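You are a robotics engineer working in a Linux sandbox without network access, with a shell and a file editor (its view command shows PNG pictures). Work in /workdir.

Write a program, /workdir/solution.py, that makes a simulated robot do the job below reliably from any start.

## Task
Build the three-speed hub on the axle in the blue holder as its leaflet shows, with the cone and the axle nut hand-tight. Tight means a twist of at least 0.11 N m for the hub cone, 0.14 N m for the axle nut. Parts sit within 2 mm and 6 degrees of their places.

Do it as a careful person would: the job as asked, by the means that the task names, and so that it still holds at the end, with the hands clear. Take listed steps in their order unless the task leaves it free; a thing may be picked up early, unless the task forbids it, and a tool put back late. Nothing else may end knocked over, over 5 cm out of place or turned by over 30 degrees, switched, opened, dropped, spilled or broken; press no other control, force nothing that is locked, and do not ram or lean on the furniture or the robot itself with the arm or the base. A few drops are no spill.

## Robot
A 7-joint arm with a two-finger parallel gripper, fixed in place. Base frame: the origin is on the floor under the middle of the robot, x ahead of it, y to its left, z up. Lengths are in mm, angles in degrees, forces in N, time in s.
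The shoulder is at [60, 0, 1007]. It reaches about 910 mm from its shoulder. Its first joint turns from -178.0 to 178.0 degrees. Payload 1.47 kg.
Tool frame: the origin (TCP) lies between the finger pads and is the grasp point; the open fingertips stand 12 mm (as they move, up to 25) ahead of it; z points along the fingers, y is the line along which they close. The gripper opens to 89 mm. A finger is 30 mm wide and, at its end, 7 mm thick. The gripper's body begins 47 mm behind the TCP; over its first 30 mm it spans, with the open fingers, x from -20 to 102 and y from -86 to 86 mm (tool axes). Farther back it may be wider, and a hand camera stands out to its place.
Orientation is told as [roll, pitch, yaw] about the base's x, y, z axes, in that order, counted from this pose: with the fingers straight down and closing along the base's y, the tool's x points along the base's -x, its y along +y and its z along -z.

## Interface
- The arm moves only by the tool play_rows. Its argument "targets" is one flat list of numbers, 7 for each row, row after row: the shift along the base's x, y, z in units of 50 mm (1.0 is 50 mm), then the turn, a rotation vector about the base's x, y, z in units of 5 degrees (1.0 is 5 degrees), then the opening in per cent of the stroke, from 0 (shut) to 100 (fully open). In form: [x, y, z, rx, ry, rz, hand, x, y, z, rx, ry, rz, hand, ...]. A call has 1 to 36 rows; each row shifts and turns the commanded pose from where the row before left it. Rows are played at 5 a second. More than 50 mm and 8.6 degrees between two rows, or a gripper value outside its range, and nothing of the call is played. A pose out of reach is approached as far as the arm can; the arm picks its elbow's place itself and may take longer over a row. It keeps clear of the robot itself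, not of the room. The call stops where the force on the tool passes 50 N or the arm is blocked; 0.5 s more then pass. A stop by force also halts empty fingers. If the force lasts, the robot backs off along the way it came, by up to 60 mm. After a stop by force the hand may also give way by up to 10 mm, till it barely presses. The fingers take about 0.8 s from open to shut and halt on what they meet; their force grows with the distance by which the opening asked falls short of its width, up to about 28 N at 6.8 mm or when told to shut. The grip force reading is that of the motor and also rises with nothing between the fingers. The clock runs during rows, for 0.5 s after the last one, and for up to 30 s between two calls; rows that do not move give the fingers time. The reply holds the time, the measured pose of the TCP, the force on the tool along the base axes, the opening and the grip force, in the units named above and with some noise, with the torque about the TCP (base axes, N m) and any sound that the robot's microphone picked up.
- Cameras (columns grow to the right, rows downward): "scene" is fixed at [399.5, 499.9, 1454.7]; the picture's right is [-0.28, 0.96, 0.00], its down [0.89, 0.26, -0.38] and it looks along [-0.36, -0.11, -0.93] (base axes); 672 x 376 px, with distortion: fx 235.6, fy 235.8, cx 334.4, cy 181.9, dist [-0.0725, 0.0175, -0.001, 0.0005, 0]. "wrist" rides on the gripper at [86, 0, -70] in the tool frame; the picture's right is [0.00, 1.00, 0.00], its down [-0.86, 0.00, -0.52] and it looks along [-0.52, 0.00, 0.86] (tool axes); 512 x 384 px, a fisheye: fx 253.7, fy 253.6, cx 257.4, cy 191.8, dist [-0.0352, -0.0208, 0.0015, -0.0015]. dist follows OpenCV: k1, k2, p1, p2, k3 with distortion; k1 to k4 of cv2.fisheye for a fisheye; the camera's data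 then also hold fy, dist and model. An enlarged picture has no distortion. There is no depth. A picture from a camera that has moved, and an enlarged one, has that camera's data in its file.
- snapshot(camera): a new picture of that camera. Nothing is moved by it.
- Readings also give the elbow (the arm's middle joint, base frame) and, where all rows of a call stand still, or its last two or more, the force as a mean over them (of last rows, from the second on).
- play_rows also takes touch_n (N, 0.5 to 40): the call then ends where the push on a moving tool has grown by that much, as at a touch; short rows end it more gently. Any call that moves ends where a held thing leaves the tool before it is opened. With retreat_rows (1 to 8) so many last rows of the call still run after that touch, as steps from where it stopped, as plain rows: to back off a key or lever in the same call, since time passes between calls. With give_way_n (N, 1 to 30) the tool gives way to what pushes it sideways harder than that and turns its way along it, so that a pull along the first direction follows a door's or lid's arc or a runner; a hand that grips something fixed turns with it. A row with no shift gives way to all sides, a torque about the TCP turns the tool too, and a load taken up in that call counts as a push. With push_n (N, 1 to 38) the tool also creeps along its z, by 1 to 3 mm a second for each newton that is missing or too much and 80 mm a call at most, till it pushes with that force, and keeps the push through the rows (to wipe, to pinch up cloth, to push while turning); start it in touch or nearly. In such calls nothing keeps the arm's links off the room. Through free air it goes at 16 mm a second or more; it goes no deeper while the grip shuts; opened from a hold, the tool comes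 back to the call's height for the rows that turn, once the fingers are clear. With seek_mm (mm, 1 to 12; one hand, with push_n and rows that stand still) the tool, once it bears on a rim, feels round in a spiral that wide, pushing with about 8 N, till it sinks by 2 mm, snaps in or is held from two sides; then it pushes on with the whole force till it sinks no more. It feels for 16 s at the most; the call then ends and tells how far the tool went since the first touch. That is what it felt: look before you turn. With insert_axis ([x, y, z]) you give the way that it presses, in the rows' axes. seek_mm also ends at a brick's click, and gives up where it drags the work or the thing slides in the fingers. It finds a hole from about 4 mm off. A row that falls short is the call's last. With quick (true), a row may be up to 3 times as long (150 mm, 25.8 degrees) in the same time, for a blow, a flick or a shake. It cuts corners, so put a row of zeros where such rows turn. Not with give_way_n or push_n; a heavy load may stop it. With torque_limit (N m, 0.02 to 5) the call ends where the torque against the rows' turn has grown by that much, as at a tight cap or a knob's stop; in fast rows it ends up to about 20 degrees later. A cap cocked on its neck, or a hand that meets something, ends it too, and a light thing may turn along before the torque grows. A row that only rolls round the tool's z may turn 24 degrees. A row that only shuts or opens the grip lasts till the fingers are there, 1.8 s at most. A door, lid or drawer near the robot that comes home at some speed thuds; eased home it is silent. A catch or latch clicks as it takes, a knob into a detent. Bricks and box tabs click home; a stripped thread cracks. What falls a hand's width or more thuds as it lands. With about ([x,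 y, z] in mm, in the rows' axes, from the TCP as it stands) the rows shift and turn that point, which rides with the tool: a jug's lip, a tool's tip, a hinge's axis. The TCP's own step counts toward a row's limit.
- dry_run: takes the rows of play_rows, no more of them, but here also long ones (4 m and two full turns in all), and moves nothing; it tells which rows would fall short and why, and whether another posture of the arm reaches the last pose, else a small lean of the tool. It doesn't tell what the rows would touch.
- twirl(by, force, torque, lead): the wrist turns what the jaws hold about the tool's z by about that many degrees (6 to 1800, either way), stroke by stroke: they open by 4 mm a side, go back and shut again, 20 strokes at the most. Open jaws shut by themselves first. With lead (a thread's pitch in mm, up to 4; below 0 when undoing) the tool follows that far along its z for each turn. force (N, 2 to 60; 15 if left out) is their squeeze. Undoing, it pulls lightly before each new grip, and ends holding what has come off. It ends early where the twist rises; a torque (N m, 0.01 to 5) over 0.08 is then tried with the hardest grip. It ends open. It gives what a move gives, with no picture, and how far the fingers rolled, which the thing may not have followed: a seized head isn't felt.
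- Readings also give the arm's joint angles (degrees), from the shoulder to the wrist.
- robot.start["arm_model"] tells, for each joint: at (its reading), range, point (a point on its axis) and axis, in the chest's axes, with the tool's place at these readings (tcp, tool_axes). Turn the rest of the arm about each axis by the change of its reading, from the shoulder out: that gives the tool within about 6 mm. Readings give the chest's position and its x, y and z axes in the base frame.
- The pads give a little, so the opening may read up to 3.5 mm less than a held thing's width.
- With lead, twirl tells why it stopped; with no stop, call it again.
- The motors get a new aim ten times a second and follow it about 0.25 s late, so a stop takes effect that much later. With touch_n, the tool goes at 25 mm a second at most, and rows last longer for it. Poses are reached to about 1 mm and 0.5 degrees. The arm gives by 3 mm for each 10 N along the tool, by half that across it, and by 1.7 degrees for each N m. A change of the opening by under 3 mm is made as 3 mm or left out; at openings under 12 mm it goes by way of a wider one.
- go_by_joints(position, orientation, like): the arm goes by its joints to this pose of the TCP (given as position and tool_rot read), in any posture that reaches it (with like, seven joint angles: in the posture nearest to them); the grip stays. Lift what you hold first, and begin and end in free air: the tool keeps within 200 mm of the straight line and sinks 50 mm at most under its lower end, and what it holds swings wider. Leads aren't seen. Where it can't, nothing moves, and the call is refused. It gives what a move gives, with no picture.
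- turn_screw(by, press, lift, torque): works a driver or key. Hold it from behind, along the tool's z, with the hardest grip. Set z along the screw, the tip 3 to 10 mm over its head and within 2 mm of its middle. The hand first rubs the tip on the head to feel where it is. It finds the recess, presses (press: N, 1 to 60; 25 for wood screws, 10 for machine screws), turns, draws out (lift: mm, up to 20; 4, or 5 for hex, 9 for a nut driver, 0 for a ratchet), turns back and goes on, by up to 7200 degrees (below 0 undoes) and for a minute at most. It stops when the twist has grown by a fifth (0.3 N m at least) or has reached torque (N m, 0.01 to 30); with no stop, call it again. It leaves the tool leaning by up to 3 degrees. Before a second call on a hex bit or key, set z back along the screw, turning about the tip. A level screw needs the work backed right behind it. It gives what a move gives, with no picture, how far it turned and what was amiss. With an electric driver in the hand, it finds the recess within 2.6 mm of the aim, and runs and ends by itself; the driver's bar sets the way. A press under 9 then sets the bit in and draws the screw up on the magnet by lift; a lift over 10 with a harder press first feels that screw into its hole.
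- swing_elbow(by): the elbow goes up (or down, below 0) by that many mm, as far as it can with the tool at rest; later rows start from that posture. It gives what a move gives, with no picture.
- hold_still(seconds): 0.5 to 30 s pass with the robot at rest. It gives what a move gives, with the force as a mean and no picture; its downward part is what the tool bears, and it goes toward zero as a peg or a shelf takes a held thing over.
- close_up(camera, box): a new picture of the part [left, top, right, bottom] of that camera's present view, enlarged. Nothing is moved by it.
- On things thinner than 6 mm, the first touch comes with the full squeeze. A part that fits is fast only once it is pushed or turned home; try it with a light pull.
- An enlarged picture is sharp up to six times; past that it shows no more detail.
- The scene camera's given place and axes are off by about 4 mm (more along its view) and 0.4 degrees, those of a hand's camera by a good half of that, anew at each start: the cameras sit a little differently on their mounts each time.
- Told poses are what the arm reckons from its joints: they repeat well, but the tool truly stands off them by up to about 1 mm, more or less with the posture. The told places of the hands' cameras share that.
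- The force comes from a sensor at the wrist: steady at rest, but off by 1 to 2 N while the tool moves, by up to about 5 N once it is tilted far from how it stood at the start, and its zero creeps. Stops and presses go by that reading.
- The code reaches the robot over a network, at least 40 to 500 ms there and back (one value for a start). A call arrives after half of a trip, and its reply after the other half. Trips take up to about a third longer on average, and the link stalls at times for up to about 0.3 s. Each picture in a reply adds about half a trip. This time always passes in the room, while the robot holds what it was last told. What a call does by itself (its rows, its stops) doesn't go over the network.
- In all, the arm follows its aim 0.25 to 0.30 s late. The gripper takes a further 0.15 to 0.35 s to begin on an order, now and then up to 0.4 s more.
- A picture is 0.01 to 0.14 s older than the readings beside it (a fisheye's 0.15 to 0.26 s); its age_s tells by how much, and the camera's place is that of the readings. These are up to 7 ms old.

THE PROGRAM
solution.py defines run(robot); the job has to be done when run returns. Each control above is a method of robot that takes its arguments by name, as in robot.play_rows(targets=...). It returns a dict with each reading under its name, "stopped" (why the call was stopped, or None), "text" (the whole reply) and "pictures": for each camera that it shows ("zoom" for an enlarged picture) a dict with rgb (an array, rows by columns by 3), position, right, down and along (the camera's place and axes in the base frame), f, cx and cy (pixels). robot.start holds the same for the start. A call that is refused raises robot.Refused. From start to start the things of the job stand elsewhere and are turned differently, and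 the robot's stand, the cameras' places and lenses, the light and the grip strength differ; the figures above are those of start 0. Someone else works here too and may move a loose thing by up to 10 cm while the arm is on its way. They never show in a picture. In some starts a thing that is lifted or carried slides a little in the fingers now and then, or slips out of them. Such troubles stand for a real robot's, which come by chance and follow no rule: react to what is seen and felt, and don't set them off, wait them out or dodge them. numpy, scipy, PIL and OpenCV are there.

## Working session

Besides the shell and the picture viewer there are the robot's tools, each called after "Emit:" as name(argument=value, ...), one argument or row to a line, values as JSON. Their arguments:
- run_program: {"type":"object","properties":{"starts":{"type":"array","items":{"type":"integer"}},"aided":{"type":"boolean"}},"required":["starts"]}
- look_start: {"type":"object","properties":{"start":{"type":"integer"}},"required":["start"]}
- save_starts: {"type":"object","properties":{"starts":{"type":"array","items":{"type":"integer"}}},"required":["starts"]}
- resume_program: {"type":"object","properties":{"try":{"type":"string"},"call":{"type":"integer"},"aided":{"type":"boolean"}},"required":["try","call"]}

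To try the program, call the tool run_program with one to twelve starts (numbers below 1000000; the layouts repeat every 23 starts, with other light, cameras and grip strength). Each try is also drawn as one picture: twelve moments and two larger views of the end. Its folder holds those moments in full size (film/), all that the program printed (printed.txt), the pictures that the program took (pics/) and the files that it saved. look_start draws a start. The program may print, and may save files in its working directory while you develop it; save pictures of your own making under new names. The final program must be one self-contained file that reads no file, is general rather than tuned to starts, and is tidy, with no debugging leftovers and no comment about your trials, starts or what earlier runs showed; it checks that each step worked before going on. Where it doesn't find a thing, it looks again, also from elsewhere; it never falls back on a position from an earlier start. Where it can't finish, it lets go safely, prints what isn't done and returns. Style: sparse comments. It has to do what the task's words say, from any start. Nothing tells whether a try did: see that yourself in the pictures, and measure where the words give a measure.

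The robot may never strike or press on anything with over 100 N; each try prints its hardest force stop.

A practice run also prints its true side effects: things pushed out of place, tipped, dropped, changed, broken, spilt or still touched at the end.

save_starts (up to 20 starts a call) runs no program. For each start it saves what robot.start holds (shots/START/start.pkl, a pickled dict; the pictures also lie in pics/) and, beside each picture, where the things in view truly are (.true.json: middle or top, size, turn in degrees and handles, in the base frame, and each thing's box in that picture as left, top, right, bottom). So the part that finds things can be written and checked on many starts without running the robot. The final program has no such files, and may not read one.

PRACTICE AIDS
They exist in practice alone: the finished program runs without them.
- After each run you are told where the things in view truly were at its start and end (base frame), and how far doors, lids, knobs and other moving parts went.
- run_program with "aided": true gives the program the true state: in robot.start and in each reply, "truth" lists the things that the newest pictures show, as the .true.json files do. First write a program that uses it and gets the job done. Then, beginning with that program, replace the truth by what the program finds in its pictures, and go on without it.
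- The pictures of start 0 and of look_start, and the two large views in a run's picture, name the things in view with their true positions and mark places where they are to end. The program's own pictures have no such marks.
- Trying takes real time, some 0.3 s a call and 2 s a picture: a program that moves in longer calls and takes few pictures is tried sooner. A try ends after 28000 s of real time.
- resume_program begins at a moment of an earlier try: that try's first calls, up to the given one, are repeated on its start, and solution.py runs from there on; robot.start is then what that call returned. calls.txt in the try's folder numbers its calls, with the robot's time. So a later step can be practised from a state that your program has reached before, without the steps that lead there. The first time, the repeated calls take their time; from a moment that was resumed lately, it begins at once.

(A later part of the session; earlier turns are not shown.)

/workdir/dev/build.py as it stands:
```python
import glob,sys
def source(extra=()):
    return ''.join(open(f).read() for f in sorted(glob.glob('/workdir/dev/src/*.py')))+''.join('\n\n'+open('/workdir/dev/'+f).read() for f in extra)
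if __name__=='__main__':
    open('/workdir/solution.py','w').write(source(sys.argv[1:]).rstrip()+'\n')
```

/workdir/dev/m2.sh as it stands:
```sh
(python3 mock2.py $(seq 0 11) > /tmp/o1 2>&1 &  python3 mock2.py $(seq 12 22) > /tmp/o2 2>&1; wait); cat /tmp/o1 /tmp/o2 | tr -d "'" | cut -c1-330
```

```bash
cd /workdir/dev; cat src/70_bench.py
```

```text
# ---- The bench ----

class Bench:
    """Knows where things are, and gets the hand about among them."""

    def __init__(self, robot):
        self.arm = Arm(robot)
        self.level = BENCH_GUESS
        self.axle = None
        self.back = 0.0
        self.mat = None
        self.fixtures = None
        self.loose = []
        self.stack = []

    @property
    def tip(self):
        return self.axle + AXLE_TOP * UP

    def fly(self, at, axes, by_way_of=()):
        """A move through free air."""
        arm = self.arm
        for _ in range(3):
            path = [*by_way_of, (at, axes)] if by_way_of else arm.swing_to((arm.aim, arm.aim_axes), (at, axes))
            if arm.follow(path, rest=1) and (by_way_of or "force" in arm.stopped):
                break
            by_way_of = ()
            arm.trust_readings(0.3)
            if np.linalg.norm(arm.at - at) < 3 and np.linalg.norm(turn_between(arm.axes, axes)) < 1.5:
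                return
            arm.trust_readings(1)
        log('fly failed', arm.stopped, arm.at, at, arm.joints)
        self.untwist()
        raise Setback("the arm does not get to its aim")

    def square_up(self, direction):
        """Brings the arm into its plain posture, high over the bench and facing that way."""
        at = self.arm.shoulder + 420 * heading(direction)
        self.arm.call("go_by_joints", position=[float(at[0]), float(at[1]), float(self.level + 380)],
                      orientation=[0.0, 0.0, float(wrap(direction - 180))], like=[float(direction), 0, 0, 90, 0, 90, 0])

    def untwist(self):
        """The elbow drifts aside over many moves; this takes the hand up and puts the posture right."""
        arm = self.arm
        arm.move(arm.within_reach(np.r_[arm.aim[:2], max(arm.aim[2], self.level + 260)], arm.aim_axes))
        self.square_up(arm.outward(arm.at))

    def overlook(self, target, distance, radius, least_slant=0, aside=0):
        """A picture of the bench round the target, from as nearly straight above as the arm reaches."""
        arm, facing = self.arm, self.arm.outward(target)
        for distance in range(distance, 450, 25):
            for slant in range(least_slant, 60, 3):
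                axes = hand_axes(facing, 16 + slant)
                eye = target + turn([0, 0, facing]) @ turn([0, -slant, 0]) @ vec(0, aside, 1) * distance
                if arm.stretch(eye - axes @ CAMERA, axes) < arm.span - 15:
                    break
            if self.fixtures is None or self.headroom(self.heights(10), hand_points(60), eye - axes @ CAMERA, axes) > 12:
                break
        (self.fly if self.fixtures is None else self.travel)(eye - axes @ CAMERA, axes)
        view = arm.look(target, radius)
        if self.axle is not None:
            view.screens.append(screen_of(np.r_[self.axle, 0, 0, 0], *self.hub_tubes()))
        return view

    def holder_guesses(self):
        for picture in self.arm.robot.start["pictures"].values():
            yield from blue_plates(View(picture))[:1]
        for direction in (0, 45, 90, -45, -90, 135, -135):
            try:
                self.square_up(direction)
            except self.arm.robot.Refused:
                continue
            self.fly(self.arm.aim + 60 * heading(direction), hand_axes(direction, 35))
            for camera in ("wrist", "scene"):
                yield from blue_plates(self.arm.snapshot(camera))[:1]

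    def find_holder(self):
        for guess in self.holder_guesses():
            self.square_up(self.arm.outward(guess))
            view = self.overlook(guess[:3], 400, 110)
            trials = [np.r_[view.on_level(view.project(guess[:3]), guess[2] + rise), guess[3] + twist, 0, 0]
                      for rise in range(-40, 41, 10) for twist in range(-8, 9, 2)]
            score, pose = refine([view], HOLDER, best_of(slide(view, HOLDER, trial, 45) for trial in trials)[1],
                                 (5, 5, 10, 3, 0, 0))
            log('holder', score, pose)
            if score > 0.25:
                self.axle, self.level, self.mat = pose[:3], pose[2], mat_colour(view)
                self.back = self.arm.outward(pose) + wrap(pose[3] - self.arm.outward(pose), 180)
                return
        raise Trouble("the blue holder was not found")

    def calibrate(self):
        """Finds the camera's true mount from views all round the axle, and the bench's height by touch."""
        arm, views, poses = self.arm, [], []
        outward = arm.outward(self.axle)
        for side, out, aside, up in ((-135, 0, 0, 45), (-45, 10, 35, 95), (45, 10, -35, 95), (135, 0, 0, 45), (0, 0, 0, 40)):
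            facing = outward + side
            at = self.tip + out * heading(facing) + aside * heading(facing + 90) + up * UP
            self.fly(arm.within_reach(at, hand_axes(facing)), hand_axes(facing))
            view = arm.look([self.tip, self.axle + 10 * UP], 22)
            score, pose = match(view, HOLDER, np.r_[self.axle, self.back, 0, 0], 14, False, (5, 5, 8, 3, 0.5, 0.5))
            log('cal', score, pose)
            if score > 0.25:
                views.append(view)
                poses.append(pose)
                self.axle = np.mean(poses, 0)[:3]
        if len(views) < 3:
            raise Trouble("the axle was not made out")
        arm.move(self.tip - (PALM - 12) * UP, step=10, touch_n=4)
        if not (arm.stopped or arm.shift(-25 * UP, step=1, touch_n=3)):
            raise Trouble("the axle was not felt")
        arm.move(arm.aim, rest=1)
        self.level = arm.at[2] + PALM - AXLE_TOP
        arm.shift(90 * UP)
        arm.mount, pose = solve_mount(views, HOLDER, poses, self.level)
        self.axle, self.back = pose[:3], pose[3]
        log('mount', arm.mount, pose, [view.agreement(HOLDER, pose) for view in views])

    def at(self, back, left):
        return self.axle + back * heading(self.back) + left * heading(self.back + 90)

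    def survey_spots(self):
        return ([self.at(-125, left) for left in (-210, -10, 190, 390)]
                + [self.at(80, left) for left in (390, 190, -10, -210)])

    def local(self, points):
        return (points - self.axle) @ turn([0, 0, self.back])

    def hub_tubes(self):
        return [(0, 5, 0, AXLE_TOP), (0, 12, 0, 46), (0, 30, 0, 30)] + [
            (0, part.shape.radius + apart(part.pose, self.axle), 0, part.pose[2] + part.shape.height - self.level)
            for part in self.stack]

    def cells(self, points):
        cells = np.rint((self.local(points)[..., :2] - (MAP_BACK[0], MAP_LEFT[0])) / MAP_CELL).astype(int)
        return tuple(np.moveaxis(np.clip(cells, 0, (len(MAP_BACK) - 1, len(MAP_LEFT) - 1)), -1, 0))

    def round_about(self, centre, radius):
        back, left, _ = self.local(centre)
        return np.hypot(MAP_BACK[:, None] - back, MAP_LEFT - left) < radius

    def mat_in(self, view):
        return mat_colour(view) if is_green(view.rgb).mean() > 0.15 else self.mat

    def paint_of(self, name, view):
        return paints(view.rgb, self.mat_in(view), view.scale_at(view.middle_on(self.level)))[LOOKS[name][0]]

    def survey(self, names):
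        """Maps the bench and finds these parts; a look-alike among the other job's things is taken only at need."""
        views = [self.overlook(spot, 390, 150) for spot in self.survey_spots()]
        self.fixtures = fixture_heights(views, level_grid(self.axle, self.back, MAP_BACK, MAP_LEFT))
        found = distinct([part for view in views for part in parts_in(view, self.mat_in(view), self.level)])
        for part in sorted(found, key=lambda part: self.local(part.middle)[1] > ZONE_END):
            if sum(other.name == part.name for other in self.loose) < names.count(part.name):
                self.loose.append(part)
                self.fixtures[self.round_about(part.middle, part.shape.radius + 10) & (self.fixtures == OTHERS_TOP)] = 0
        for name in LOOKS:
            for _ in range(names.count(name) - sum(part.name == name for part in self.loose)):
                part = self.search(name, None)
                self.loose += [part] if part else []
        for part in self.loose: log('loose', part.name, part.score, part.pose)

    def examine(self, name, spot, reach):
        """Looks closely for the part about a spot, upright or fallen."""
        shape, views = SHAPES[name], []
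        for aside in (0.35, -0.35):
            views.append(self.overlook(spot, 180, shape.radius + reach + 8, -12, aside))
            standing = np.r_[spot[:2], self.level, 0, 0, 0]
            score, pose = match(views[0], shape, standing, 8)
            if score > 0.5 and right_way_up(views[0], shape, pose, score):
                return Part(name, pose, score)
        span = np.arange(-reach, reach + 1, 2.0)
        floor = level_grid(vec(*spot[:2], self.level), 0, span, span).reshape(-1, 3)
        supports = self.heights(shape.radius)
        tops = supports[self.cells(floor)] + max(shape.radius, shape.height / 2) + 3
        grid = np.vstack([floor[tops > z] + z * UP for z in np.arange(1, tops.max(), 3)])
        parts = []
        for merit, pose in find_fallen(views, [self.paint_of(name, view) for view in views], shape, grid):
            if shape.reversible and lean_of(pose) > 90:
                pose = shape.upturned(pose)
            if lean_of(pose) < 4:
                pose = np.r_[shape.middle(pose) - shape.height / 2 * UP, pose[3], 0, 0]
            lowest = Part(name, pose).hull[:, 2].min() - self.level
            unsupported = max(0, -lowest - 1, lowest - supports[self.cells(shape.middle(pose))] - 1)
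            if unsupported < 5:
                parts.append(Part(name, raised(pose, -lowest * (lowest < 2)), merit - 0.04 * unsupported))
        return max(parts, key=lambda part: part.score, default=None)

    def take_stock(self, view):
        """The upright parts in a picture; those that were moved get their new place, and the map the mat it shows."""
        seen, grid = parts_in(view, self.mat_in(view), self.level), level_grid(self.axle, self.back, MAP_BACK, MAP_LEFT)
        bare = view.sample(np.float32(paints(view.rgb, self.mat_in(view), 1)["mat"]), view.project(grid)) > 0.5
        self.fixtures[cv2.morphologyEx(np.uint8(bare & view.frames(grid) & (MAP_BACK > 90)[:, None] & (MAP_LEFT < ZONE_END)),
                                       cv2.MORPH_CLOSE, disc(22)) > 0] = 0
        for part in self.loose:
            like = [other for other in seen if other.name == part.name and apart(other.pose, part.pose) < 125]
            if like and part.name not in ("planet gear", "small ball cage"):
                nearest = min(like, key=lambda other: apart(other.pose, part.pose))
                if apart(nearest.pose, part.pose) > 5 and self.fixtures[self.cells(nearest.middle)] < OTHERS_TOP:
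                    part.pose = nearest.pose
        return seen

    def search(self, name, near):
        """Looks for one more such part: round the place where it was last, on the hub, then all over the bench."""
        tried, (_, (inner, outer, z), _, _) = [], LOOKS[name]
        centre = self.axle if near is None else np.r_[near[:2], self.level]
        sweeps = [] if near is None else [(centre, 260, 75, -12), (centre, 370, 150, -6)]
        sweeps += [(spot, 390, 150, 0) for spot in sorted(self.survey_spots(), key=lambda spot: apart(spot, centre))]
        sweeps += [(self.at(-40, left), 370, 240, 0) for left in (-290, -100, 100, 300, 490)]
        for count, sweep in enumerate(sweeps):
            view = self.overlook(*sweep)
            mask = self.paint_of(name, view)
            spots = [part.middle for part in self.take_stock(view) if part.name == name]
            spots += [*ring_spots(view, mask, inner, outer, self.level + z, 8)]
            for spot in spots:
                known = [(part.middle, part.shape.radius - outer / 2) for part in self.loose] + tried
                if (self.fixtures[self.cells(spot)] < 30 and view.shows(spot[None])[0] and all(
                        np.linalg.norm(view.project(spot) - view.project(at)) > (max(size, 0) + 8) * view.scale_at(at)
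                        for at, size in known)):
                    tried.append((spot, outer))
                    part = self.examine(name, spot, 16)
                    log('examine', spot, part and part.pose)
                    if part and all(apart(part.middle, other.middle) > 4 for other in self.loose if other.name == name):
                        return part
            if count == 1 and apart(centre, self.axle) < 130:
                part = self.examine(name, self.axle + 75 * UP, 50)
                log('examine hub', part and part.pose)
                if part and all(np.linalg.norm(part.middle - other.middle) > 4 for other in self.stack):
                    return part
        return None

    def heights(self, margin, skip=None):
        """A map of how high things stand, each made wider by the margin."""
        heights = self.fixtures.copy()
        columns = [(self.axle, radius, top) for _, radius, _, top in self.hub_tubes()]
        columns += [(part.middle, part.shape.radius, part.hull[:, 2].max() - self.level)
                    for part in self.loose if part is not skip]
        for centre, radius, top in columns:
            within = self.round_about(centre, radius + 1.5)
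            heights[within] = np.maximum(heights[within], top)
        if skip:
            heights[heights < skip.hull[:, 2].min() - self.level + 2] = 0
        return cv2.dilate(heights, disc(margin / MAP_CELL))

    def headroom(self, heights, body, at, axes):
        """How far the hand (body, in the tool's frame) and the forearm stay over whatever stands on the bench."""
        points = np.vstack([body @ axes.T + at, self.arm.forearm_points(at, axes)])
        under = heights[self.cells(points)]
        return np.min(points[:, 2] - self.level - under, where=under > 0, initial=99)

    def travel(self, at, axes):
        """Goes up as far as needed to pass over everything, across and down."""
        arm, heights = self.arm, self.heights(10)
        if abs(arm.joints[2]) > 50 and np.linalg.norm(at - arm.aim) > 30:
            self.untwist()
        body = np.vstack([hand_points(arm.width), hand_points(arm.opening)])
        for cruise in np.arange(min(arm.aim[2], at[2]), self.level + 420, 20):
            start, end = ((arm.within_reach(np.r_[p[:2], cruise], a) if cruise > p[2] + 1 else p, a)
                          for p, a in ((arm.aim, arm.aim_axes), (at, axes)))
            path = [start] + arm.swing_to(start, end)
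            if all(self.headroom(heights, body, *pose) > 8 for pose in path):
                break
        self.fly(at, axes, path)
```

```bash
cd /workdir/dev; cat src/80_hand.py
```

```text
# ---- Handling ----

ANY_LEAN = range(-36, 61, 6)


def by_its_ends(part, axes):
    return abs(axes[:, 1] @ axes_of(part.pose)[:, 2]) > 0.7


def grip_width(part, axes=None):
    if axes is not None and by_its_ends(part, axes):
        return part.shape.height
    return (RIMS if lean_of(part.pose) > 45 and part.name in RIMS else HOLDS)[part.name][0]


def grasp_pose(part, facing, lean, level):
    """The hand's pose that takes a standing part low by its usual hold, and a fallen one by its rim."""
    width, (_, corner, edge), axes = grip_width(part), HOLDS[part.name], hand_axes(facing, lean)
    low_corner = vec(-np.copysign(15, lean), 0, tip_reach(width))
    if lean_of(part.pose) < 1:
        if corner < 0 and not part.on_peg(level):
            corner, edge = -1.0, -0.9
        ahead = np.copysign(min(15, (edge - corner) / np.tan(np.radians(abs(lean)) + 1e-6)), lean)
        return part.pose[:3] + corner * UP - ahead * heading(facing) - axes @ low_corner, axes
    height = part.shape.height / 2
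    if part.name in RIMS:
        height = RIMS[part.name][1] if lean_of(part.pose) > 45 else edge + 2
    point = part.pose[:3] + axes_of(part.pose)[:, 2] * height
    sine, cosine, spare = abs(axes[2, 0]), -axes[2, 2], point[2] - part.hull[:, 2].min() - 0.7
    deep = min(6, spare / (sine + cosine))
    inset = min(15, (min(spare, 10) - deep * cosine) / (sine + 1e-9)) if lean else 15
    return point - axes @ (low_corner + vec(np.copysign(inset, lean), 0, -deep)), axes


def upright_lean(axis):
    """The hand's lean at which a held part with this axis, in the tool's frame, stands upright."""
    return np.degrees(np.arctan2(axis[0], -axis[2]))


def righting_lean(part, axis):
    """The same for a part that may be stood on either end; 0 where no lean would stand it up."""
    leans = [upright_lean(side * axis) for side in (1, -1)[:1 + part.shape.reversible]]
    return min(leans, key=lambda lean: abs(wrap(lean - 11))) if abs(axis[1]) < 0.7 else 0.0


class Handler(Bench):
    """Picks parts up, carries them and puts them down."""

    def __init__(self, robot):
        super().__init__(robot)
        self.held = None
        self.grasp = None
        self.last_seen = None
        self.tried_in_vain = []

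    def hold(self, part):
        self.held = part
        self.grasp = (part.pose[:3] - self.arm.at) @ self.arm.axes, self.arm.axes.T @ axes_of(part.pose)

    def held_pose(self):
        return pose_from(self.arm.at + self.arm.axes @ self.grasp[0], self.arm.axes @ self.grasp[1])

    def load(self):
        return Part(self.held.name, pose_from(*self.grasp)).hull

    def release(self, by=6):
        self.arm.held_width, self.held = 0.0, None
        self.arm.grip(self.arm.width + by)

    def route(self, start, end, radius, leaning):
        """A curve between two places that keeps over free mat; gives its points for shares of the way."""
        def curve(bend):
            return lambda k: (1 - k) ** 2 * start + 2 * k * (1 - k) * bend + k ** 2 * end

        def cost(way):
            points = way(np.linspace(0, 1, 60)[:, None])
            steps = np.hypot(*np.diff(points, axis=0)[:, :2].T)
            out = np.hypot(*(points - self.arm.shoulder)[:, :2].T)
            astray = (out > max(out[0], out[-1], 680) + 1) | (out < min(out[0], out[-1], 650 if leaning else 380) - 15)
            return steps @ (1 + 6 * clutter[self.cells(points)] + 50 * (astray | (self.local(points)[:, 0] < -200)))[1:]

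        clutter, along = self.heights(radius + 8) > 0, bearing(end - start)
        return min((curve(start + share * (end - start) + aside * heading(along + 90))
                    for share in (0.5, 0.15, 0.85) for aside in range(-300, 301, 30)), key=cost)

    def carry(self, at, axes):
        """Takes the held part low over free mat, where a fall would be short, and lifts it only where it has to."""
        arm, load, heights = self.arm, self.load(), self.heights(10)
        body, middle = np.vstack([hand_points(arm.width), load]), load.mean(0)
        start, end = arm.aim + arm.aim_axes @ middle, at + axes @ middle
        aloft = min(start[2], end[2]) > self.tip[2]
        way = self.route(start, end, self.held.shape.radius, max(abs(arm.axes[2, 0]), abs(axes[2, 0])) > 0.15)
        length = sum(apart(way(k), way(k + 0.1)) for k in np.arange(10) / 10)
        turns = [arm.aim_axes] + [pose[1] for pose in arm.swing_to((arm.aim, arm.aim_axes), (at, axes), length // 24 + 1)]
        path = []
        for k, turned in zip(np.linspace(0, 1, len(turns)), turns):
            place = (start + k * (end - start) if aloft else way(k)) - turned @ middle
            place[2] = place[2] if aloft else self.level + 17 - (body @ turned[2]).min()
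            path.append(place + max(0, 8 - self.headroom(heights, body, place, turned)) * UP)
        levels = maximum_filter1d([place[2] for place in path], 3)
        self.fly(at, axes, [(np.r_[place[:2], z], turned) for place, z, turned in zip(path, levels, turns)])

    def roomiest(self, options, width, skip=None):
        """Of (cost, position, axes) options, the pose of the hand that is cheap and has room about it."""
        arm, body, bare = self.arm, hand_points(width), self.heights(0, skip)
        maps = [(cv2.dilate(bare, disc(margin / MAP_CELL)), cost)
                for margin, cost in ((14, 0), (8, 30), (4, 90), (2, 200), (0, 400))]
        best, least = None, np.inf
        for cost, at, axes in sorted(options, key=lambda option: option[0]):
            if cost < least and all(arm.reaches(place, axes, 0) and arm.steady(place, axes) for place in (at, at + 40 * UP)):
                cost += next((cramp for heights, cramp in maps if self.headroom(heights, body, at, axes) > 1.5), np.inf)
                cost += np.interp(arm.span - arm.stretch(at, axes), (0, 8, 25), (600, 34, 0))
                cost += 80 * (not arm.steady(at + 160 * UP, axes))
                if cost < least:
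                    best, least = (at, axes), cost
        return best

    def plan_grasp(self, part, leans, least_aside=0):
        """The hand's pose for taking the part; for a fallen one, such that the wrist can best turn it upright."""
        outward, own = self.arm.outward(part.pose), axes_of(part.pose)
        facings = outward + np.arange(-150, 151, 10)
        if 12 < lean_of(part.pose) < 168:
            facings = bearing(own[:, 2]) + np.arange(0, 360, 90 if abs(lean_of(part.pose) - 90) < 8 else 180)
        if part.name == "sliding clutch" or (part.name == "axle nut" and len(facings) > 4):
            facings = bearing(own[:, 0]) + 90 + np.arange(0, 360, 360 / part.shape.fold)
        options, holds = [], [(lean, 0) for lean in leans] + [(0, 10), (0, -10)] * (leans is ANY_LEAN)
        if "washer" in part.name and not part.on_peg(self.level):
            # Only the corners of the pads reach low enough for a washer that lies flat.
            holds = [(lean if abs(lean) > 10 else 14, 0) for lean in leans]
        for facing in facings[abs(wrap(facings - outward)) >= least_aside]:
            for lean, off_centre in holds:
                at, axes = grasp_pose(part, facing, lean, self.level)
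                left = 160 if by_its_ends(part, axes) else abs(wrap(righting_lean(part, own[:, 2] @ axes) - 11)) - 47
                cost = abs(wrap(facing - outward)) + 4 * abs(lean) + 3 * abs(off_centre) + 10 * max(0, left - 10)
                cost += 200 * sum(abs(axes[:, 1] @ tried) > 0.85 for tried in self.tried_in_vain)
                options.append((cost, at + off_centre * heading(facing), axes))
        return self.roomiest(options, min(grip_width(part) + 9, STROKE), part)

    def pick(self, part, *wishes):
        arm, width, standing = self.arm, grip_width(part), lean_of(part.pose) < 1
        arm.opening = min(width + 24, STROKE)
        at, axes = self.plan_grasp(part, *wishes)
        self.travel(at + 40 * UP, axes)
        self.loose.remove(part)
        self.last_seen = part.middle
        view = arm.look(part.middle, part.shape.radius + 12)
        score, part.pose = match(view, part.shape, part.pose, 6 if standing else 3, standing)
        log('near', part.name, score, part.pose, np.int32(arm.joints))
        if standing and score > 0.2 and not right_way_up(view, part.shape, part.pose, score):
            raise Setback("the part lies upside down")
        plan = score > 0.2 and self.plan_grasp(part, *wishes)
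        if not plan:
            raise Setback("the part is not where it was")
        at, axes = plan
        width = grip_width(part, axes)
        arm.opening = min(width + 9, STROKE)
        self.travel(at + 25 * UP, axes)
        self.tried_in_vain.append(axes[:, 1])
        arm.move(at + 4 * UP, axes, step=5, touch_n=4)
        for _ in range(3):
            if not arm.move(at, axes, step=1, touch_n=3, rest=1) or arm.at[2] < at[2] + 0.7:
                break
        if arm.at[2] > at[2] + 2.5:
            raise Setback("the fingers met something beside the part")
        log('down', arm.at - at, arm.stopped and arm.stopped[:17], arm.force)
        arm.grip(width - 12)
        if not -2 < arm.width - width < (2 if standing else 3.5):
            raise Setback("the fingers did not close on the part")
        part.score, part.pose = match(arm.look(part.middle, part.shape.radius + 8), part.shape, part.pose, 4, False)
        self.hold(part)
        log('shut', arm.width, arm.reply['grip_force'], arm.force, part.score, self.grasp[0], 't', arm.reply['time'])
        if part.on_peg(self.level):
            self.fixtures[self.round_about(part.middle, 5)] = PEG_TOP + 5
        arm.held_width, self.tried_in_vain = arm.width, []
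        arm.shift(14 * UP, step=7)
        if apart(part.middle, self.axle) < part.shape.radius + 10:
            arm.shift(max(0, self.tip[2] - part.hull[:, 2].min()) * UP, step=3, touch_n=8)

    def set_down(self):
        """Puts the held part on free mat, as nearly upright as the hand can lean; what lean is left, it falls."""
        arm, part, load = self.arm, self.held, self.load()
        wanted = righting_lean(part, self.grasp[1][:, 2])
        lean = 11 + np.clip(wrap(wanted - 11), -47, 47 + part.shape.radius / 3)
        solid = np.vstack([load, hand_points(arm.width)])
        room = MAP_CELL * cv2.distanceTransform(np.uint8(self.heights(0) == 0), cv2.DIST_L2, 3) - part.shape.radius
        options = []
        for i, j in np.argwhere(room[::8, ::8] > 15) * 8:
            spot = self.at(MAP_BACK[i], MAP_LEFT[j])
            if MAP_BACK[i] > -190 and MAT_END + 50 < MAP_LEFT[j] < ZONE_END and 380 < apart(spot, arm.shoulder) < 690:
                for aside in range(-90, 91, 30):
                    axes = hand_axes(arm.outward(spot) + aside, lean)
                    at = np.r_[(spot - axes @ load.mean(0))[:2], self.level - (solid @ axes[2]).min()]
                    cost = 0.2 * apart(spot, arm.at) + 0.5 * abs(aside) + 3 * max(0, 50 - room[i, j])
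                    cost += 0.6 * abs(arm.wrist_angle(at, axes) - arm.wrist_angle(arm.at, arm.axes))
                    options.append((cost + max(0, 150 - apart(spot, self.axle)), at, axes))
        plan = self.roomiest(options, min(arm.width + 10, STROKE))
        if not plan:
            raise Trouble(f"there is no room to put the {part.name} down")
        at, axes = plan
        self.carry(at + 14 * UP, axes)
        arm.move(at - UP, step=1.2, touch_n=3)
        log('set down', at, wanted, lean, arm.at - at, np.int32(arm.joints))
        part.pose = self.held_pose()
        self.release(10)
        self.last_seen = part.middle
        if lean_of(part.pose) < 5:
            part.pose, self.last_seen = np.r_[part.pose[:2], self.level, part.pose[3], 0, 0], None
            self.loose.insert(0, part)
        arm.shift(max(40, np.ptp(load @ axes[2])) * UP, step=10)

    def in_the_way_of(self, part):
        """A loose neighbour that keeps the hand from the part."""
        for other in sorted(self.loose, key=lambda other: apart(other.middle, part.middle))[1:5]:
            self.loose.remove(other)
            frees_it = self.plan_grasp(part, ANY_LEAN)
            self.loose.append(other)
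            if frees_it and self.plan_grasp(other, ANY_LEAN):
                return other
        raise Trouble(f"the hand cannot get at the {part.name}")

    def fetch(self, name, *wishes):
        """Gets the part into the hand, upright and with the wished grasp; one that lies badly is put down anew first."""
        for _ in range(8):
            if self.last_seen is not None or not any(part.name == name for part in self.loose):
                found, self.last_seen = self.search(name, self.last_seen), None
                self.loose[:0] = [found] if found else []
            part = next((part for part in self.loose if part.name == name), None)
            if not part:
                raise Trouble(f"the {name} was not found")
            plan = lean_of(part.pose) < 1 and self.plan_grasp(part, *wishes)
            if plan and self.arm.reaches(*plan):
                return self.pick(part, *wishes)
            self.pick(part if self.plan_grasp(part, ANY_LEAN) else self.in_the_way_of(part), ANY_LEAN)
            self.set_down()
        raise Trouble(f"the {name} cannot be stood upright within reach")
```

```bash
cd /workdir/dev; cat src/90_build.py; cat sm.sh; cat t_washers.py; cat resume.py
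```

```text
# ---- Building ----

# The leaflet's order: part, height of its foot when seated, lowest height for the fingertips.
STEPS = [
    ("small ball cage", 46, 45), ("sprocket driver", 42, 50), ("large ball cage", 55.3, 50), ("ball ring", 51.9, 50),
    ("clutch sleeve", 68.3, 69), ("sliding clutch", 78.7, 70), ("planet carrier", 86.7, 70), ("sun gear", 92.6, 109.5),
    ("planet gear", 93.2, 102.6), ("planet gear", 93.2, 102.6), ("planet gear", 93.2, 102.6), ("gear ring", 90.5, 91),
    ("carrier cover", 102.9, 109.7), ("thrust washer", 112.7, 109.7), ("hub shell", 61.4, 110),
    ("small ball cage", 119.5, 129.3), ("hub cone", 121.7, 130.5), ("lock washer", 136.3, 137.2),
    ("axle nut", 138, 139.8),
]
# These are too wide to be guided by the axle, so a leaning hand takes them all the way down beside it.
LED_DOWN = ("large ball cage", "ball ring")
# A planet goes in a little wide of its pin's circle, or it may catch on the sun gear's edge.
CLEAR_OF_SUN = 1.03
FAINT_EDGES = {"sun gear": 0.22, "planet gear": 0.22, "axle nut": 0.28}
# Twist that counts as tight and the one aimed for; how far over its seat the thread stops the part.
TWISTS = {"hub cone": (0.11, 0.16), "axle nut": (0.14, 0.21)}
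THREADS = {"hub cone": 3.5, "axle nut": 7.2}


class Builder(Handler):
    def __init__(self, robot):
        super().__init__(robot)
        self.tips = []
        self.setbacks = 0

    def carrier(self):
        return next(part for part in self.stack if part.name == "planet carrier")

    def place_of(self, name):
        """Where the part goes, from the axle."""
        if name != "planet gear":
            return np.zeros(3)
        return turn([0, 0, self.carrier().pose[3]]) @ np.r_[PINS[sum(part.name == name for part in self.stack)], 0]

    def mounting_facing(self, name):
        facing = self.arm.outward(self.axle)
        return facing + wrap(bearing(self.place_of(name)) - facing, 180) * (name == "planet gear")

    def mounting_axes(self):
        name, lean = self.held.name, upright_lean(self.grasp[1][:, 2])
        facing = self.mounting_facing(name)
        if name in LED_DOWN:
            facing -= np.copysign(70, self.arm.wrist_angle(self.arm.at, self.arm.axes))
        elif name == "carrier cover":
            facing += wrap(self.carrier().pose[3] - bearing(hand_axes(facing, lean) @ self.grasp[1][:, 0]), 120)
        return hand_axes(facing, lean)

    def sight(self):
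        """Measures the held part and the axle's tip in one picture; gives the tip."""
        arm, part, axes = self.arm, self.held, self.mounting_axes()
        ahead, clutter = heading(bearing(axes[:, 0])), self.heights(0) > 0
        options = []
        for aside in range(-45, 46, 15):
            foot = self.tip + 12 * UP - (part.shape.radius + 50) * (turn([0, 0, aside]) @ ahead)
            at = foot - axes @ self.grasp[0]
            unfit = not (arm.reaches(at, axes) and arm.steady(at, axes))
            options.append((clutter[self.round_about(foot, part.shape.radius + 15)].mean() + abs(aside) / 500 + unfit, at))
        self.carry(min(options, key=lambda option: option[0])[1], axes)
        expected = self.held_pose()
        view = arm.look([self.tip, expected[:3] - part.shape.radius * ahead + part.shape.height * UP], 12)
        score, pose = match(view, part.shape, expected, 6, False)
        log('sight', score, part.score, (pose - expected)[:3] @ axes, arm.width, np.int32(arm.joints))
        leeway = 1 + 0.5 * self.setbacks
        astray = apart(pose, expected) > leeway
        if astray or score < 0.75 * part.score:
            slid = best_of(match(view, part.shape, raised(expected, -drop), 7, False, (1, 1, 1, 3, 3, 3))
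                           for drop in range(6))
            log('SLID', slid[0], (slid[1] - expected)[:3] @ axes, (slid[1] - expected)[3:], part.name, score, (pose - expected)[:3] @ axes)
            if slid[0] > score + (-0.03 if astray else 0.1):
                score, pose = slid
        shift = np.linalg.norm((pose - expected)[:3])
        if score < 0.2 or lean_of(pose) > 6 or shift > (7 if part.name in ON_PEGS else leeway + 0.3):
            raise Setback("the part has shifted in the fingers")
        part.pose, part.score = pose, score
        self.hold(part)
        score, tip = match(view, AXLE_TIP, np.r_[self.tip, 0, 0, 0], 2.5)
        log('tip', score, tip[:2] - self.tip[:2])
        if score < 0.4:
            return self.tip
        self.tips = (self.tips or [self.axle[:2]]) + [tip[:2]]
        self.axle = np.r_[np.median(self.tips, axis=0), self.level]
        return self.tip + np.clip(tip[:3] - self.tip, -0.3, 0.3)

    def feed(self, bottom):
        """Lowers the hand to that height, yielding to a chamfer; tells whether it got there."""
        arm, free, blocked = self.arm, self.arm.force, 0
        for _ in range(12):
            if not arm.move(np.r_[arm.aim[:2], bottom], step=2, touch_n=3.5) or arm.at[2] < bottom + 1.2:
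                return True
            touch = arm.at[2]
            arm.shift(-2 * UP, step=1, rest=2)
            push = arm.force - free
            log('touch', touch - bottom, arm.at[2] - touch, push)
            aside = np.hypot(*push[:2])
            if push[2] > 3.5 or touch - arm.at[2] < 0.7:
                blocked += 1 if aside > 1 else 2
            arm.shift(np.r_[0.6 * push[:2] / max(aside, 1.5), max(0, arm.at[2] - arm.aim[2])])
            if blocked >= 5:
                break
        return False

    def lowest_for(self, floor):
        fingers = vec(15, 0, tip_reach(self.arm.width)) @ abs(self.arm.aim_axes[2])
        return max(self.level + floor + fingers, self.tip[2] - PALM + 2)

    def mount(self, seat, floor):
        arm, name = self.arm, self.held.name
        for nudge in (0, 0.8, -0.8):
            tip = self.sight()
            axes, place = self.mounting_axes(), self.place_of(name)
            entry = tip + CLEAR_OF_SUN * place + nudge * heading(bearing(axes[:, 0])) - axes @ self.grasp[0]
            bottom = entry[2] - AXLE_TOP + seat + THREADS.get(name, 0)
            arm.move(entry + 10 * UP, axes)
            arm.settle(entry + 3 * UP, axes)
            self.last_seen = self.tip
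            arrived = self.feed(bottom if name in LED_DOWN else max(bottom, self.lowest_for(floor)))
            log('fed', arrived, self.held_pose()[:3] - self.axle, arm.at[:2] - entry[:2], arm.at[2] - bottom, arm.force, 't', arm.reply['time'])
            if arrived:
                self.release()
            arm.move(np.r_[arm.aim[:2], entry[2] + 10], step=20 if arrived else 4)
            if arrived:
                return
        raise Setback("the part does not go on")

    def coax(self, part, seat, floor):
        """Takes hold of a part that hangs over its seat, and works it down."""
        arm, width = self.arm, HOLDS[part.name][0]
        at, axes = grasp_pose(Part(part.name, np.r_[part.middle[:2], part.pose[2], 0, 0, 0]),
                              self.mounting_facing(part.name), 0, self.level)
        bottom = max(at[2] - part.pose[2] + self.level + seat + THREADS.get(part.name, 0), self.lowest_for(floor))
        at[2] = max(at[2], bottom + 3)
        arm.opening = width + 9
        self.travel(np.r_[at[:2], self.tip[2] + 35], axes)
        arm.move(at, step=3, touch_n=4)
        arm.grip(width - 3)
        for twist in (7, -7, 0):
            arm.move(arm.aim + 0.02 * self.place_of(part.name), turn([0, 0, twist]) @ axes)
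        log('coax', arm.width, arm.force, arm.at - at)
        self.feed(bottom)
        self.release()
        arm.move(np.r_[arm.aim[:2], self.tip[2] + 35], step=20)

    def follow_pins(self, view):
        carrier = self.carrier()
        trials = [slide(view, PIN_TIPS, np.r_[carrier.pose[:3], carrier.pose[3] + spin, 0, 0], 0.5)
                  for spin in range(-60, 60, 2)]
        pose = max(trials, key=lambda trial: trial[0] + 0.12 * (abs(trial[1][3] - carrier.pose[3]) < 5))[1]
        carrier.pose[3] = refine([view], PIN_TIPS, pose, (0.3, 0.3, 0, 5, 0, 0))[1][3]

    def view_hub(self, name, seat):
        """A picture of the place where the part goes."""
        arm, shape, place = self.arm, SHAPES[name], self.place_of(name)
        facing = arm.outward(self.axle)
        if place.any():
            facing += np.clip(wrap(bearing(place) - facing), -90, 90)
        self.travel(self.tip + 35 * UP, hand_axes(facing))
        view = arm.look(self.axle + (seat + shape.height / 2) * UP, max(shape.radius, 22) + 12)
        view.screens.append(screen_of(np.r_[self.axle, 0, 0, 0], (0, 4.9, 40, AXLE_TOP)))
        return view

    def inspect(self, name, seat, play=0.0):
        """The part as seen on the axle or its pin, or None, and whether it sits within play of its seat."""
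        view, shape = self.view_hub(name, seat), SHAPES[name]
        if name in ("sun gear", "planet gear", "gear ring"):
            self.follow_pins(view)
        expected = np.r_[self.axle + self.place_of(name) + seat * UP, 0, 0, 0]
        paint, (inner, outer, z), _, _ = LOOKS[name]
        mask = np.float32(paints(view.rgb, self.mat, view.scale_at(expected[:3]))[paint])
        for rises in (np.arange(0, play + 1, 2), np.arange(play + 2, min(AXLE_TOP - seat, 30), 1.5)):
            score, pose = best_of(match(view, shape, raised(expected, rise), 1, True, (0.3, 0.3, 1.5, 5, 2, 2))
                                  for rise in rises)
            ring = np.c_[circle((inner + outer) / 2), np.full(120, z)] + pose[:3]
            colour = view.sample(mask, view.project(ring)) @ view.shows(ring) / max(view.shows(ring).sum(), 1)
            log('inspect', name, score, colour, pose - expected, truly(self, name))
            if (score > FAINT_EDGES.get(name, 0.36) and colour > 0.4) or (score > 0.48 and name not in ON_PEGS):
                return Part(name, pose, score), pose[2] - expected[2] < 2 + play and lean_of(pose) < 6
        return None, False

    def regrip(self, at, facing, width):
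        """Opens, turns the wrist back to that facing and takes hold again."""
        arm = self.arm
        arm.grip(width + 10)
        self.fly(np.r_[at[:2], max(at[2], arm.aim[2])], hand_axes(facing))
        arm.trust_readings(0.7)
        arm.move(at, hand_axes(facing), step=4, touch_n=5, rest=1)
        slack = arm.twist
        arm.grip(0)
        log('regrip', arm.at - at, arm.width, arm.reply['grip_force'], slack, arm.twist, arm.force)
        if not -2 < arm.width - width < 3.5:
            raise Setback("the fingers did not close on the part")
        return slack

    def draw_tight(self, slack, wanted):
        """Turns on in small steps; gives the highest twist, as the mean over two steps."""
        arm, twists, most = self.arm, [0.0], 0.0
        for count in range(16):
            arm.move(arm.aim, turn([0, 0, -5]) @ arm.aim_axes)
            twists.append(arm.twist - slack)
            most = max(most, np.mean(twists[-2:]))
            log('  twist', arm.twist - slack, arm.width)
            if most >= wanted or (count >= 4 and most < 0.05):
                break
        return most

    def screw(self, part, floor):
        """Runs the part down its thread and draws it tight; gives the twist that it stood."""
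        arm, width, (tight, wanted) = self.arm, HOLDS[part.name][0], TWISTS[part.name]
        at = self.axle + (floor + tip_reach(width)) * UP
        flats, most, snug, pulls = part.pose[3] + 30, 0.0, False, 0
        for _ in range(int(THREADS[part.name] * 1.3) + 7):
            start = arm.outward(at) + (30 if snug else 120)
            facing = start + wrap(flats - start, 60)
            slack = self.regrip(at, facing, width)
            if snug:
                twist = self.draw_tight(slack, wanted)
                snug = twist >= 0.05
                most, pulls = (max(most, twist), pulls + 1) if snug else (0.0, 0)
            else:
                snug = arm.follow([(arm.aim, hand_axes(facing - 7.5 * k)) for k in range(1, 33)], torque_limit=0.68 * tight)
            flats = bearing(arm.axes[:, 0])
            log('stroke', snug, wrap(facing - flats - 180) + 180, arm.twist, arm.force, truly(self, part.name))
            if pulls >= (2 if most >= wanted else 3):
                break
        arm.grip(width + 10)
        arm.shift(30 * UP, step=10)
        return most

    def tighten(self, part, seat, floor):
        for spare in (0.02, 0.0):
            twist = self.screw(part, floor)
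            found, seated = self.inspect(part.name, seat)
            if seated and twist > TWISTS[part.name][0] + spare:
                print(f"The {part.name} stands a twist of {twist:.2f} N m.")
                return found
            part = found or part
        raise Trouble(f"the {part.name} did not come tight")

    def recover(self):
        """Gets the hand empty and up after a setback."""
        arm = self.arm
        if arm.held_width:
            return self.set_down()
        if self.held:
            self.last_seen, width, self.held = self.held_pose()[:3], HOLDS[self.held.name][0], None
            arm.grip(width + 6)
        else:
            arm.grip(max(arm.width + 6, arm.opening))
        arm.shift(max(30, self.tip[2] + 40 - arm.at[2] if apart(arm.at, self.axle) < 60 else 0) * UP, step=10)

    def fit(self, name, seat, floor):
        """Brings one part onto its seat, trying again after setbacks."""
        play, upset, self.setbacks, self.last_seen = THREADS.get(name, 0), False, 0, None
        for _ in range(12):
            try:
                if upset:
                    self.recover()
                else:
                    self.fetch(name, *(([38], 60) if name in LED_DOWN else ([0],)))
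                    self.mount(seat, floor)
                upset = False
                if self.last_seen is not None and apart(self.last_seen, self.axle) < 45:
                    part, seated = self.inspect(name, seat, play)
                    for _ in range(3):
                        if part and not seated:
                            self.coax(part, seat, floor)
                            part, seated = self.inspect(name, seat, play)
                    if seated:
                        return self.tighten(part, seat, floor) if play else part
                elif name in ("planet gear", "carrier cover"):
                    self.follow_pins(self.view_hub(name, seat))
            except Setback as setback:
                print(f"{name}: {setback}")
                log('SETBACK', setback, self.arm.at - self.axle, self.arm.width, self.arm.stopped, checkpoint(self))
                upset, self.setbacks = True, self.setbacks + 1
        raise Trouble(f"the {name} could not be fitted")

    def clear_holder(self):
        """Moves aside the parts that the growing hub would keep the hand from."""
        hub = [Part(name, np.r_[self.axle + seat * UP, 0, 0, 0]) for name, seat, _ in STEPS]
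        for part in [part for part in self.loose if apart(part.pose, self.axle) < 110]:
            self.stack = hub[:max(count for count, other in enumerate(hub) if other.name == part.name)]
            hemmed_in, self.stack = not self.plan_grasp(part, range(-24, 31, 6)), []
            if hemmed_in and self.plan_grasp(part, ANY_LEAN):
                try:
                    self.pick(part, ANY_LEAN)
                    self.set_down()
                except Setback as setback:
                    print(f"{part.name}: {setback}")
                    self.recover()

    def build(self):
        self.find_holder()
        self.calibrate()
        self.survey([step[0] for step in STEPS])
        self.clear_holder()
        self.assemble()

    def assemble(self):
        for step in STEPS[len(self.stack):]:
            log('STEP', len(self.stack), step[0], checkpoint(self))
            self.stack.append(self.fit(*step))
        self.fly(self.arm.within_reach(self.tip + 150 * UP, self.arm.aim_axes), self.arm.aim_axes)

    def give_up(self):
        try:
            self.recover()
        except (Trouble, self.arm.robot.Refused) as trouble:
            print(f"While letting go: {trouble}")


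def run(robot):
    builder = Builder(robot)
    try:
        builder.build()
        print("The hub is built; the cone and the axle nut are tight.")
    except (Trouble, robot.Refused) as trouble:
        builder.give_up()
        print(f"Stopped: {trouble}. Not done: {', '.join(step[0] for step in STEPS[len(builder.stack):])}.")
./lg.sh $1 'SETBACK|SLID|fed F|fly failed|examine' 125 | head -${2:-60}
for d in ../runs/$1*; do grep -E "twist|stroke" $d/log.txt | awk '{ if ($1=="twist") printf "%d ", $2*100+.5; else printf "|%s%d ", substr($2,1,1),$3}'; echo; for k in near shut sight inspect; do grep "^$k" $d/log.txt | python3 -c "
import sys,re
k='$k'; L=[(float(re.findall(r'-?\d+\.\d+',l)[5 if k=='shut' else 0]),i) for i,l in enumerate(sys.stdin)]; print(k,*['%.2f@%d'%x for x in sorted(L)[:3]],end='; ')"; done; echo; done
def run(robot):
    b = restore(robot); b.tips = []
    for name in ("thrust washer", "lock washer", "small ball cage"):
        b.last_seen = None; b.fetch(name, [0]); b.set_down()
    b.assemble(); print('done')
"""python3 resume.py RUN TIME [test.py]: builds solution.py that goes on from a checkpoint; prints the call number"""
import sys,glob,pickle,zlib,base64
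from build import source
d=sorted(glob.glob('/workdir/runs/'+sys.argv[1]) or glob.glob('/workdir/runs/'+sys.argv[1]+'*'))[-1]; t=float(sys.argv[2])
f=min(glob.glob(d+'/state_*.pkl'),key=lambda f:abs(float(f[-11:-4])-t)); t=float(f[-11:-4])
calls=[l.split() for l in open(d+'/calls.txt') if l.split()[0].isdigit()]
print(d.split('/')[-1],min((c for c in calls if c[3] not in('close_up','snapshot')),key=lambda c:abs(float(c[1])-t)),t)
blob=base64.b64encode(zlib.compress(open(f,'rb').read()))
open('/workdir/solution.py','w').write(source()+f'''

def restore(robot):
    import pickle,zlib,base64
    robot.start['pictures']=robot.snapshot(camera='wrist')['pictures']
    b=Builder(robot); s,a=pickle.loads(zlib.decompress(base64.b64decode({blob})))
    P=lambda p: p and Part(p[0],np.array(p[1]),p[2])
    b.__dict__.update(s); b.arm.__dict__.update(a); b.fixtures=np.float32(b.fixtures)
    b.loose=[P(p) for p in b.loose]; b.stack=[P(p) for p in b.stack]; b.held=P(b.held)
    return b

def run(robot):
    b=restore(robot)
    try:
        if b.held: b.recover()
        last=b.last_seen
        if last is not None and apart(last,b.axle)>1: b.stack.append(b.fit(*STEPS[len(b.stack)]))
        b.assemble(); print('done')
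    except Trouble as t: print('Stopped',t)

'''+''.join(open(f).read() for f in sys.argv[3:]))
```

```bash
cd /workdir/dev; cut -c1-170 ../runs/043_start28/log.txt | grep -v "  fallen" | head -50; cat ../runs/043_start28/printed.txt | tail -8; python3 build.py; bash m2.sh 2>&1 | tail -30
```

```text
near thrust washer 0.73 [428.38 368.76 759.40 0.00 0.00 0.00] [32 21 13 115 -6 44 -35]
down [-0.18 0.34 0.82] None [0.10 -0.60 0.20]
shut 21.60 27.90 [0.00 -0.50 0.00] 0.62 [-0.03 0.11 20.99] t 658.20
set down [513.13 400.71 765.20] 0.07 0.07 [-0.03 0.49 0.20] [34 40 8 93 -7 46 -25]
near lock washer 0.68 [433.24 323.21 759.40 0.00 0.00 0.00] [34 16 7 122 -3 41 -17]
down [0.06 0.29 1.00] None [0.00 -0.60 0.00]
shut 20.20 27.70 [0.10 -0.50 0.20] 0.55 [-0.44 0.14 22.23] t 681.50
set down [402.14 240.71 765.24] -0.16 -0.16 [-0.24 0.19 0.16] [32 12 2 139 -1 27 0]
near small ball cage 0.71 [423.71 414.75 759.40 0.00 0.00 0.00] [39 26 10 107 -6 46 -5]
down [-0.01 -0.05 -0.01] None [0.30 -0.60 0.10]
shut 24.80 28.30 [0.00 -0.60 0.00] 0.60 [-0.39 0.14 22.50] t 705.40
set down [513.19 481.07 765.13] -0.07 -0.07 [0.01 0.03 0.27] [42 51 6 74 -5 54 3]
STEP 13 thrust washer t=717.4
near thrust washer 0.80 [513.05 400.98 740.40 -13.34 0.00 0.00] [36 30 5 107 -5 28 3]
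down [0.34 0.01 0.73] None [0.10 -0.90 2.60]
shut 22.00 27.80 [0.00 -0.70 3.10] 0.70 [-15.08 0.16 25.00] t 730.10
SETBACK the part slipped from the fingers [-49.11 -17.31 190.70] 10.40 stopped in row 16: the held thing left the tool; the commanded pose is now the measured one t=736.2
examine [544.48 151.90 742.40] [544.92 151.73 740.40 0.00 0.00 0.00]
    self.fetch(name, *(([38], 60) if name in LED_DOWN else ([0],)))
    ~~~~~~~~~~^^^^^^^^^^^^^^^^^^^^^^^^^^^^^^^^^^^^^^^^^^^^^^^^^^^^^
  File "solution.py", line 1472, in fetch
    self.pick(part if self.plan_grasp(part, ANY_LEAN) else self.in_the_way_of(part), ANY_LEAN)
                                                           ~~~~~~~~~~~~~~~~~~^^^^^^
  File "solution.py", line 1458, in in_the_way_of
    raise Trouble(f"the hand cannot get at the {part.name}")
<run_path>.Trouble: the hand cannot get at the thrust washer
0 19 ok 719 driver:30 ring:12 clutch:24 gear:12 {}
1 19 ok 700 carrier:24 gear:-6 cone:18 {}
2 19 ok 744 gear:24 gear:12 ring:6 shell:24 cone:18 {}
3 19 ok 694 driver:6 clutch:24 carrier:24 {}
4 19 ok 728 driver:24 gear:6 ring:18 cover:30 {}
5 19 ok 662 carrier:48 {}
6 19 ok 661 clutch:12 {}
7 19 ok 724 ring:36 carrier:42 gear:24 cover:6 {}
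8 19 ok 689 sleeve:30 carrier:6 {}
9 19 ok 709 carrier:30 gear:18 nut:-18 {}
10 19 ok 687 sleeve:6 gear:18 {}
11 19 ok 698 cage:36 carrier:6 nut:-12 {}
12 19 ok 697 carrier:30 gear:30 cone:24 {}
13 19 ok 739 gear:60 driver:6 ring:0 carrier:30 nut:30 {}
14 19 ok 700 sleeve:24 carrier:30 cone:-6 {}
15 19 ok 666 nut:42 {}
16 19 ok 699 sleeve:54 cone:-18 {}
17 19 ok 678 driver:18 carrier:42 {}
18 19 ok 732 gear:6 gear:36 cover:6 shell:12 {}
19 19 ok 669 driver:6 {}
20 19 ok 671 cage:0 {}
21 19 ok 677 sleeve:24 carrier:12 {}
22 19 ok 685 gear:24 nut:6 {}
```

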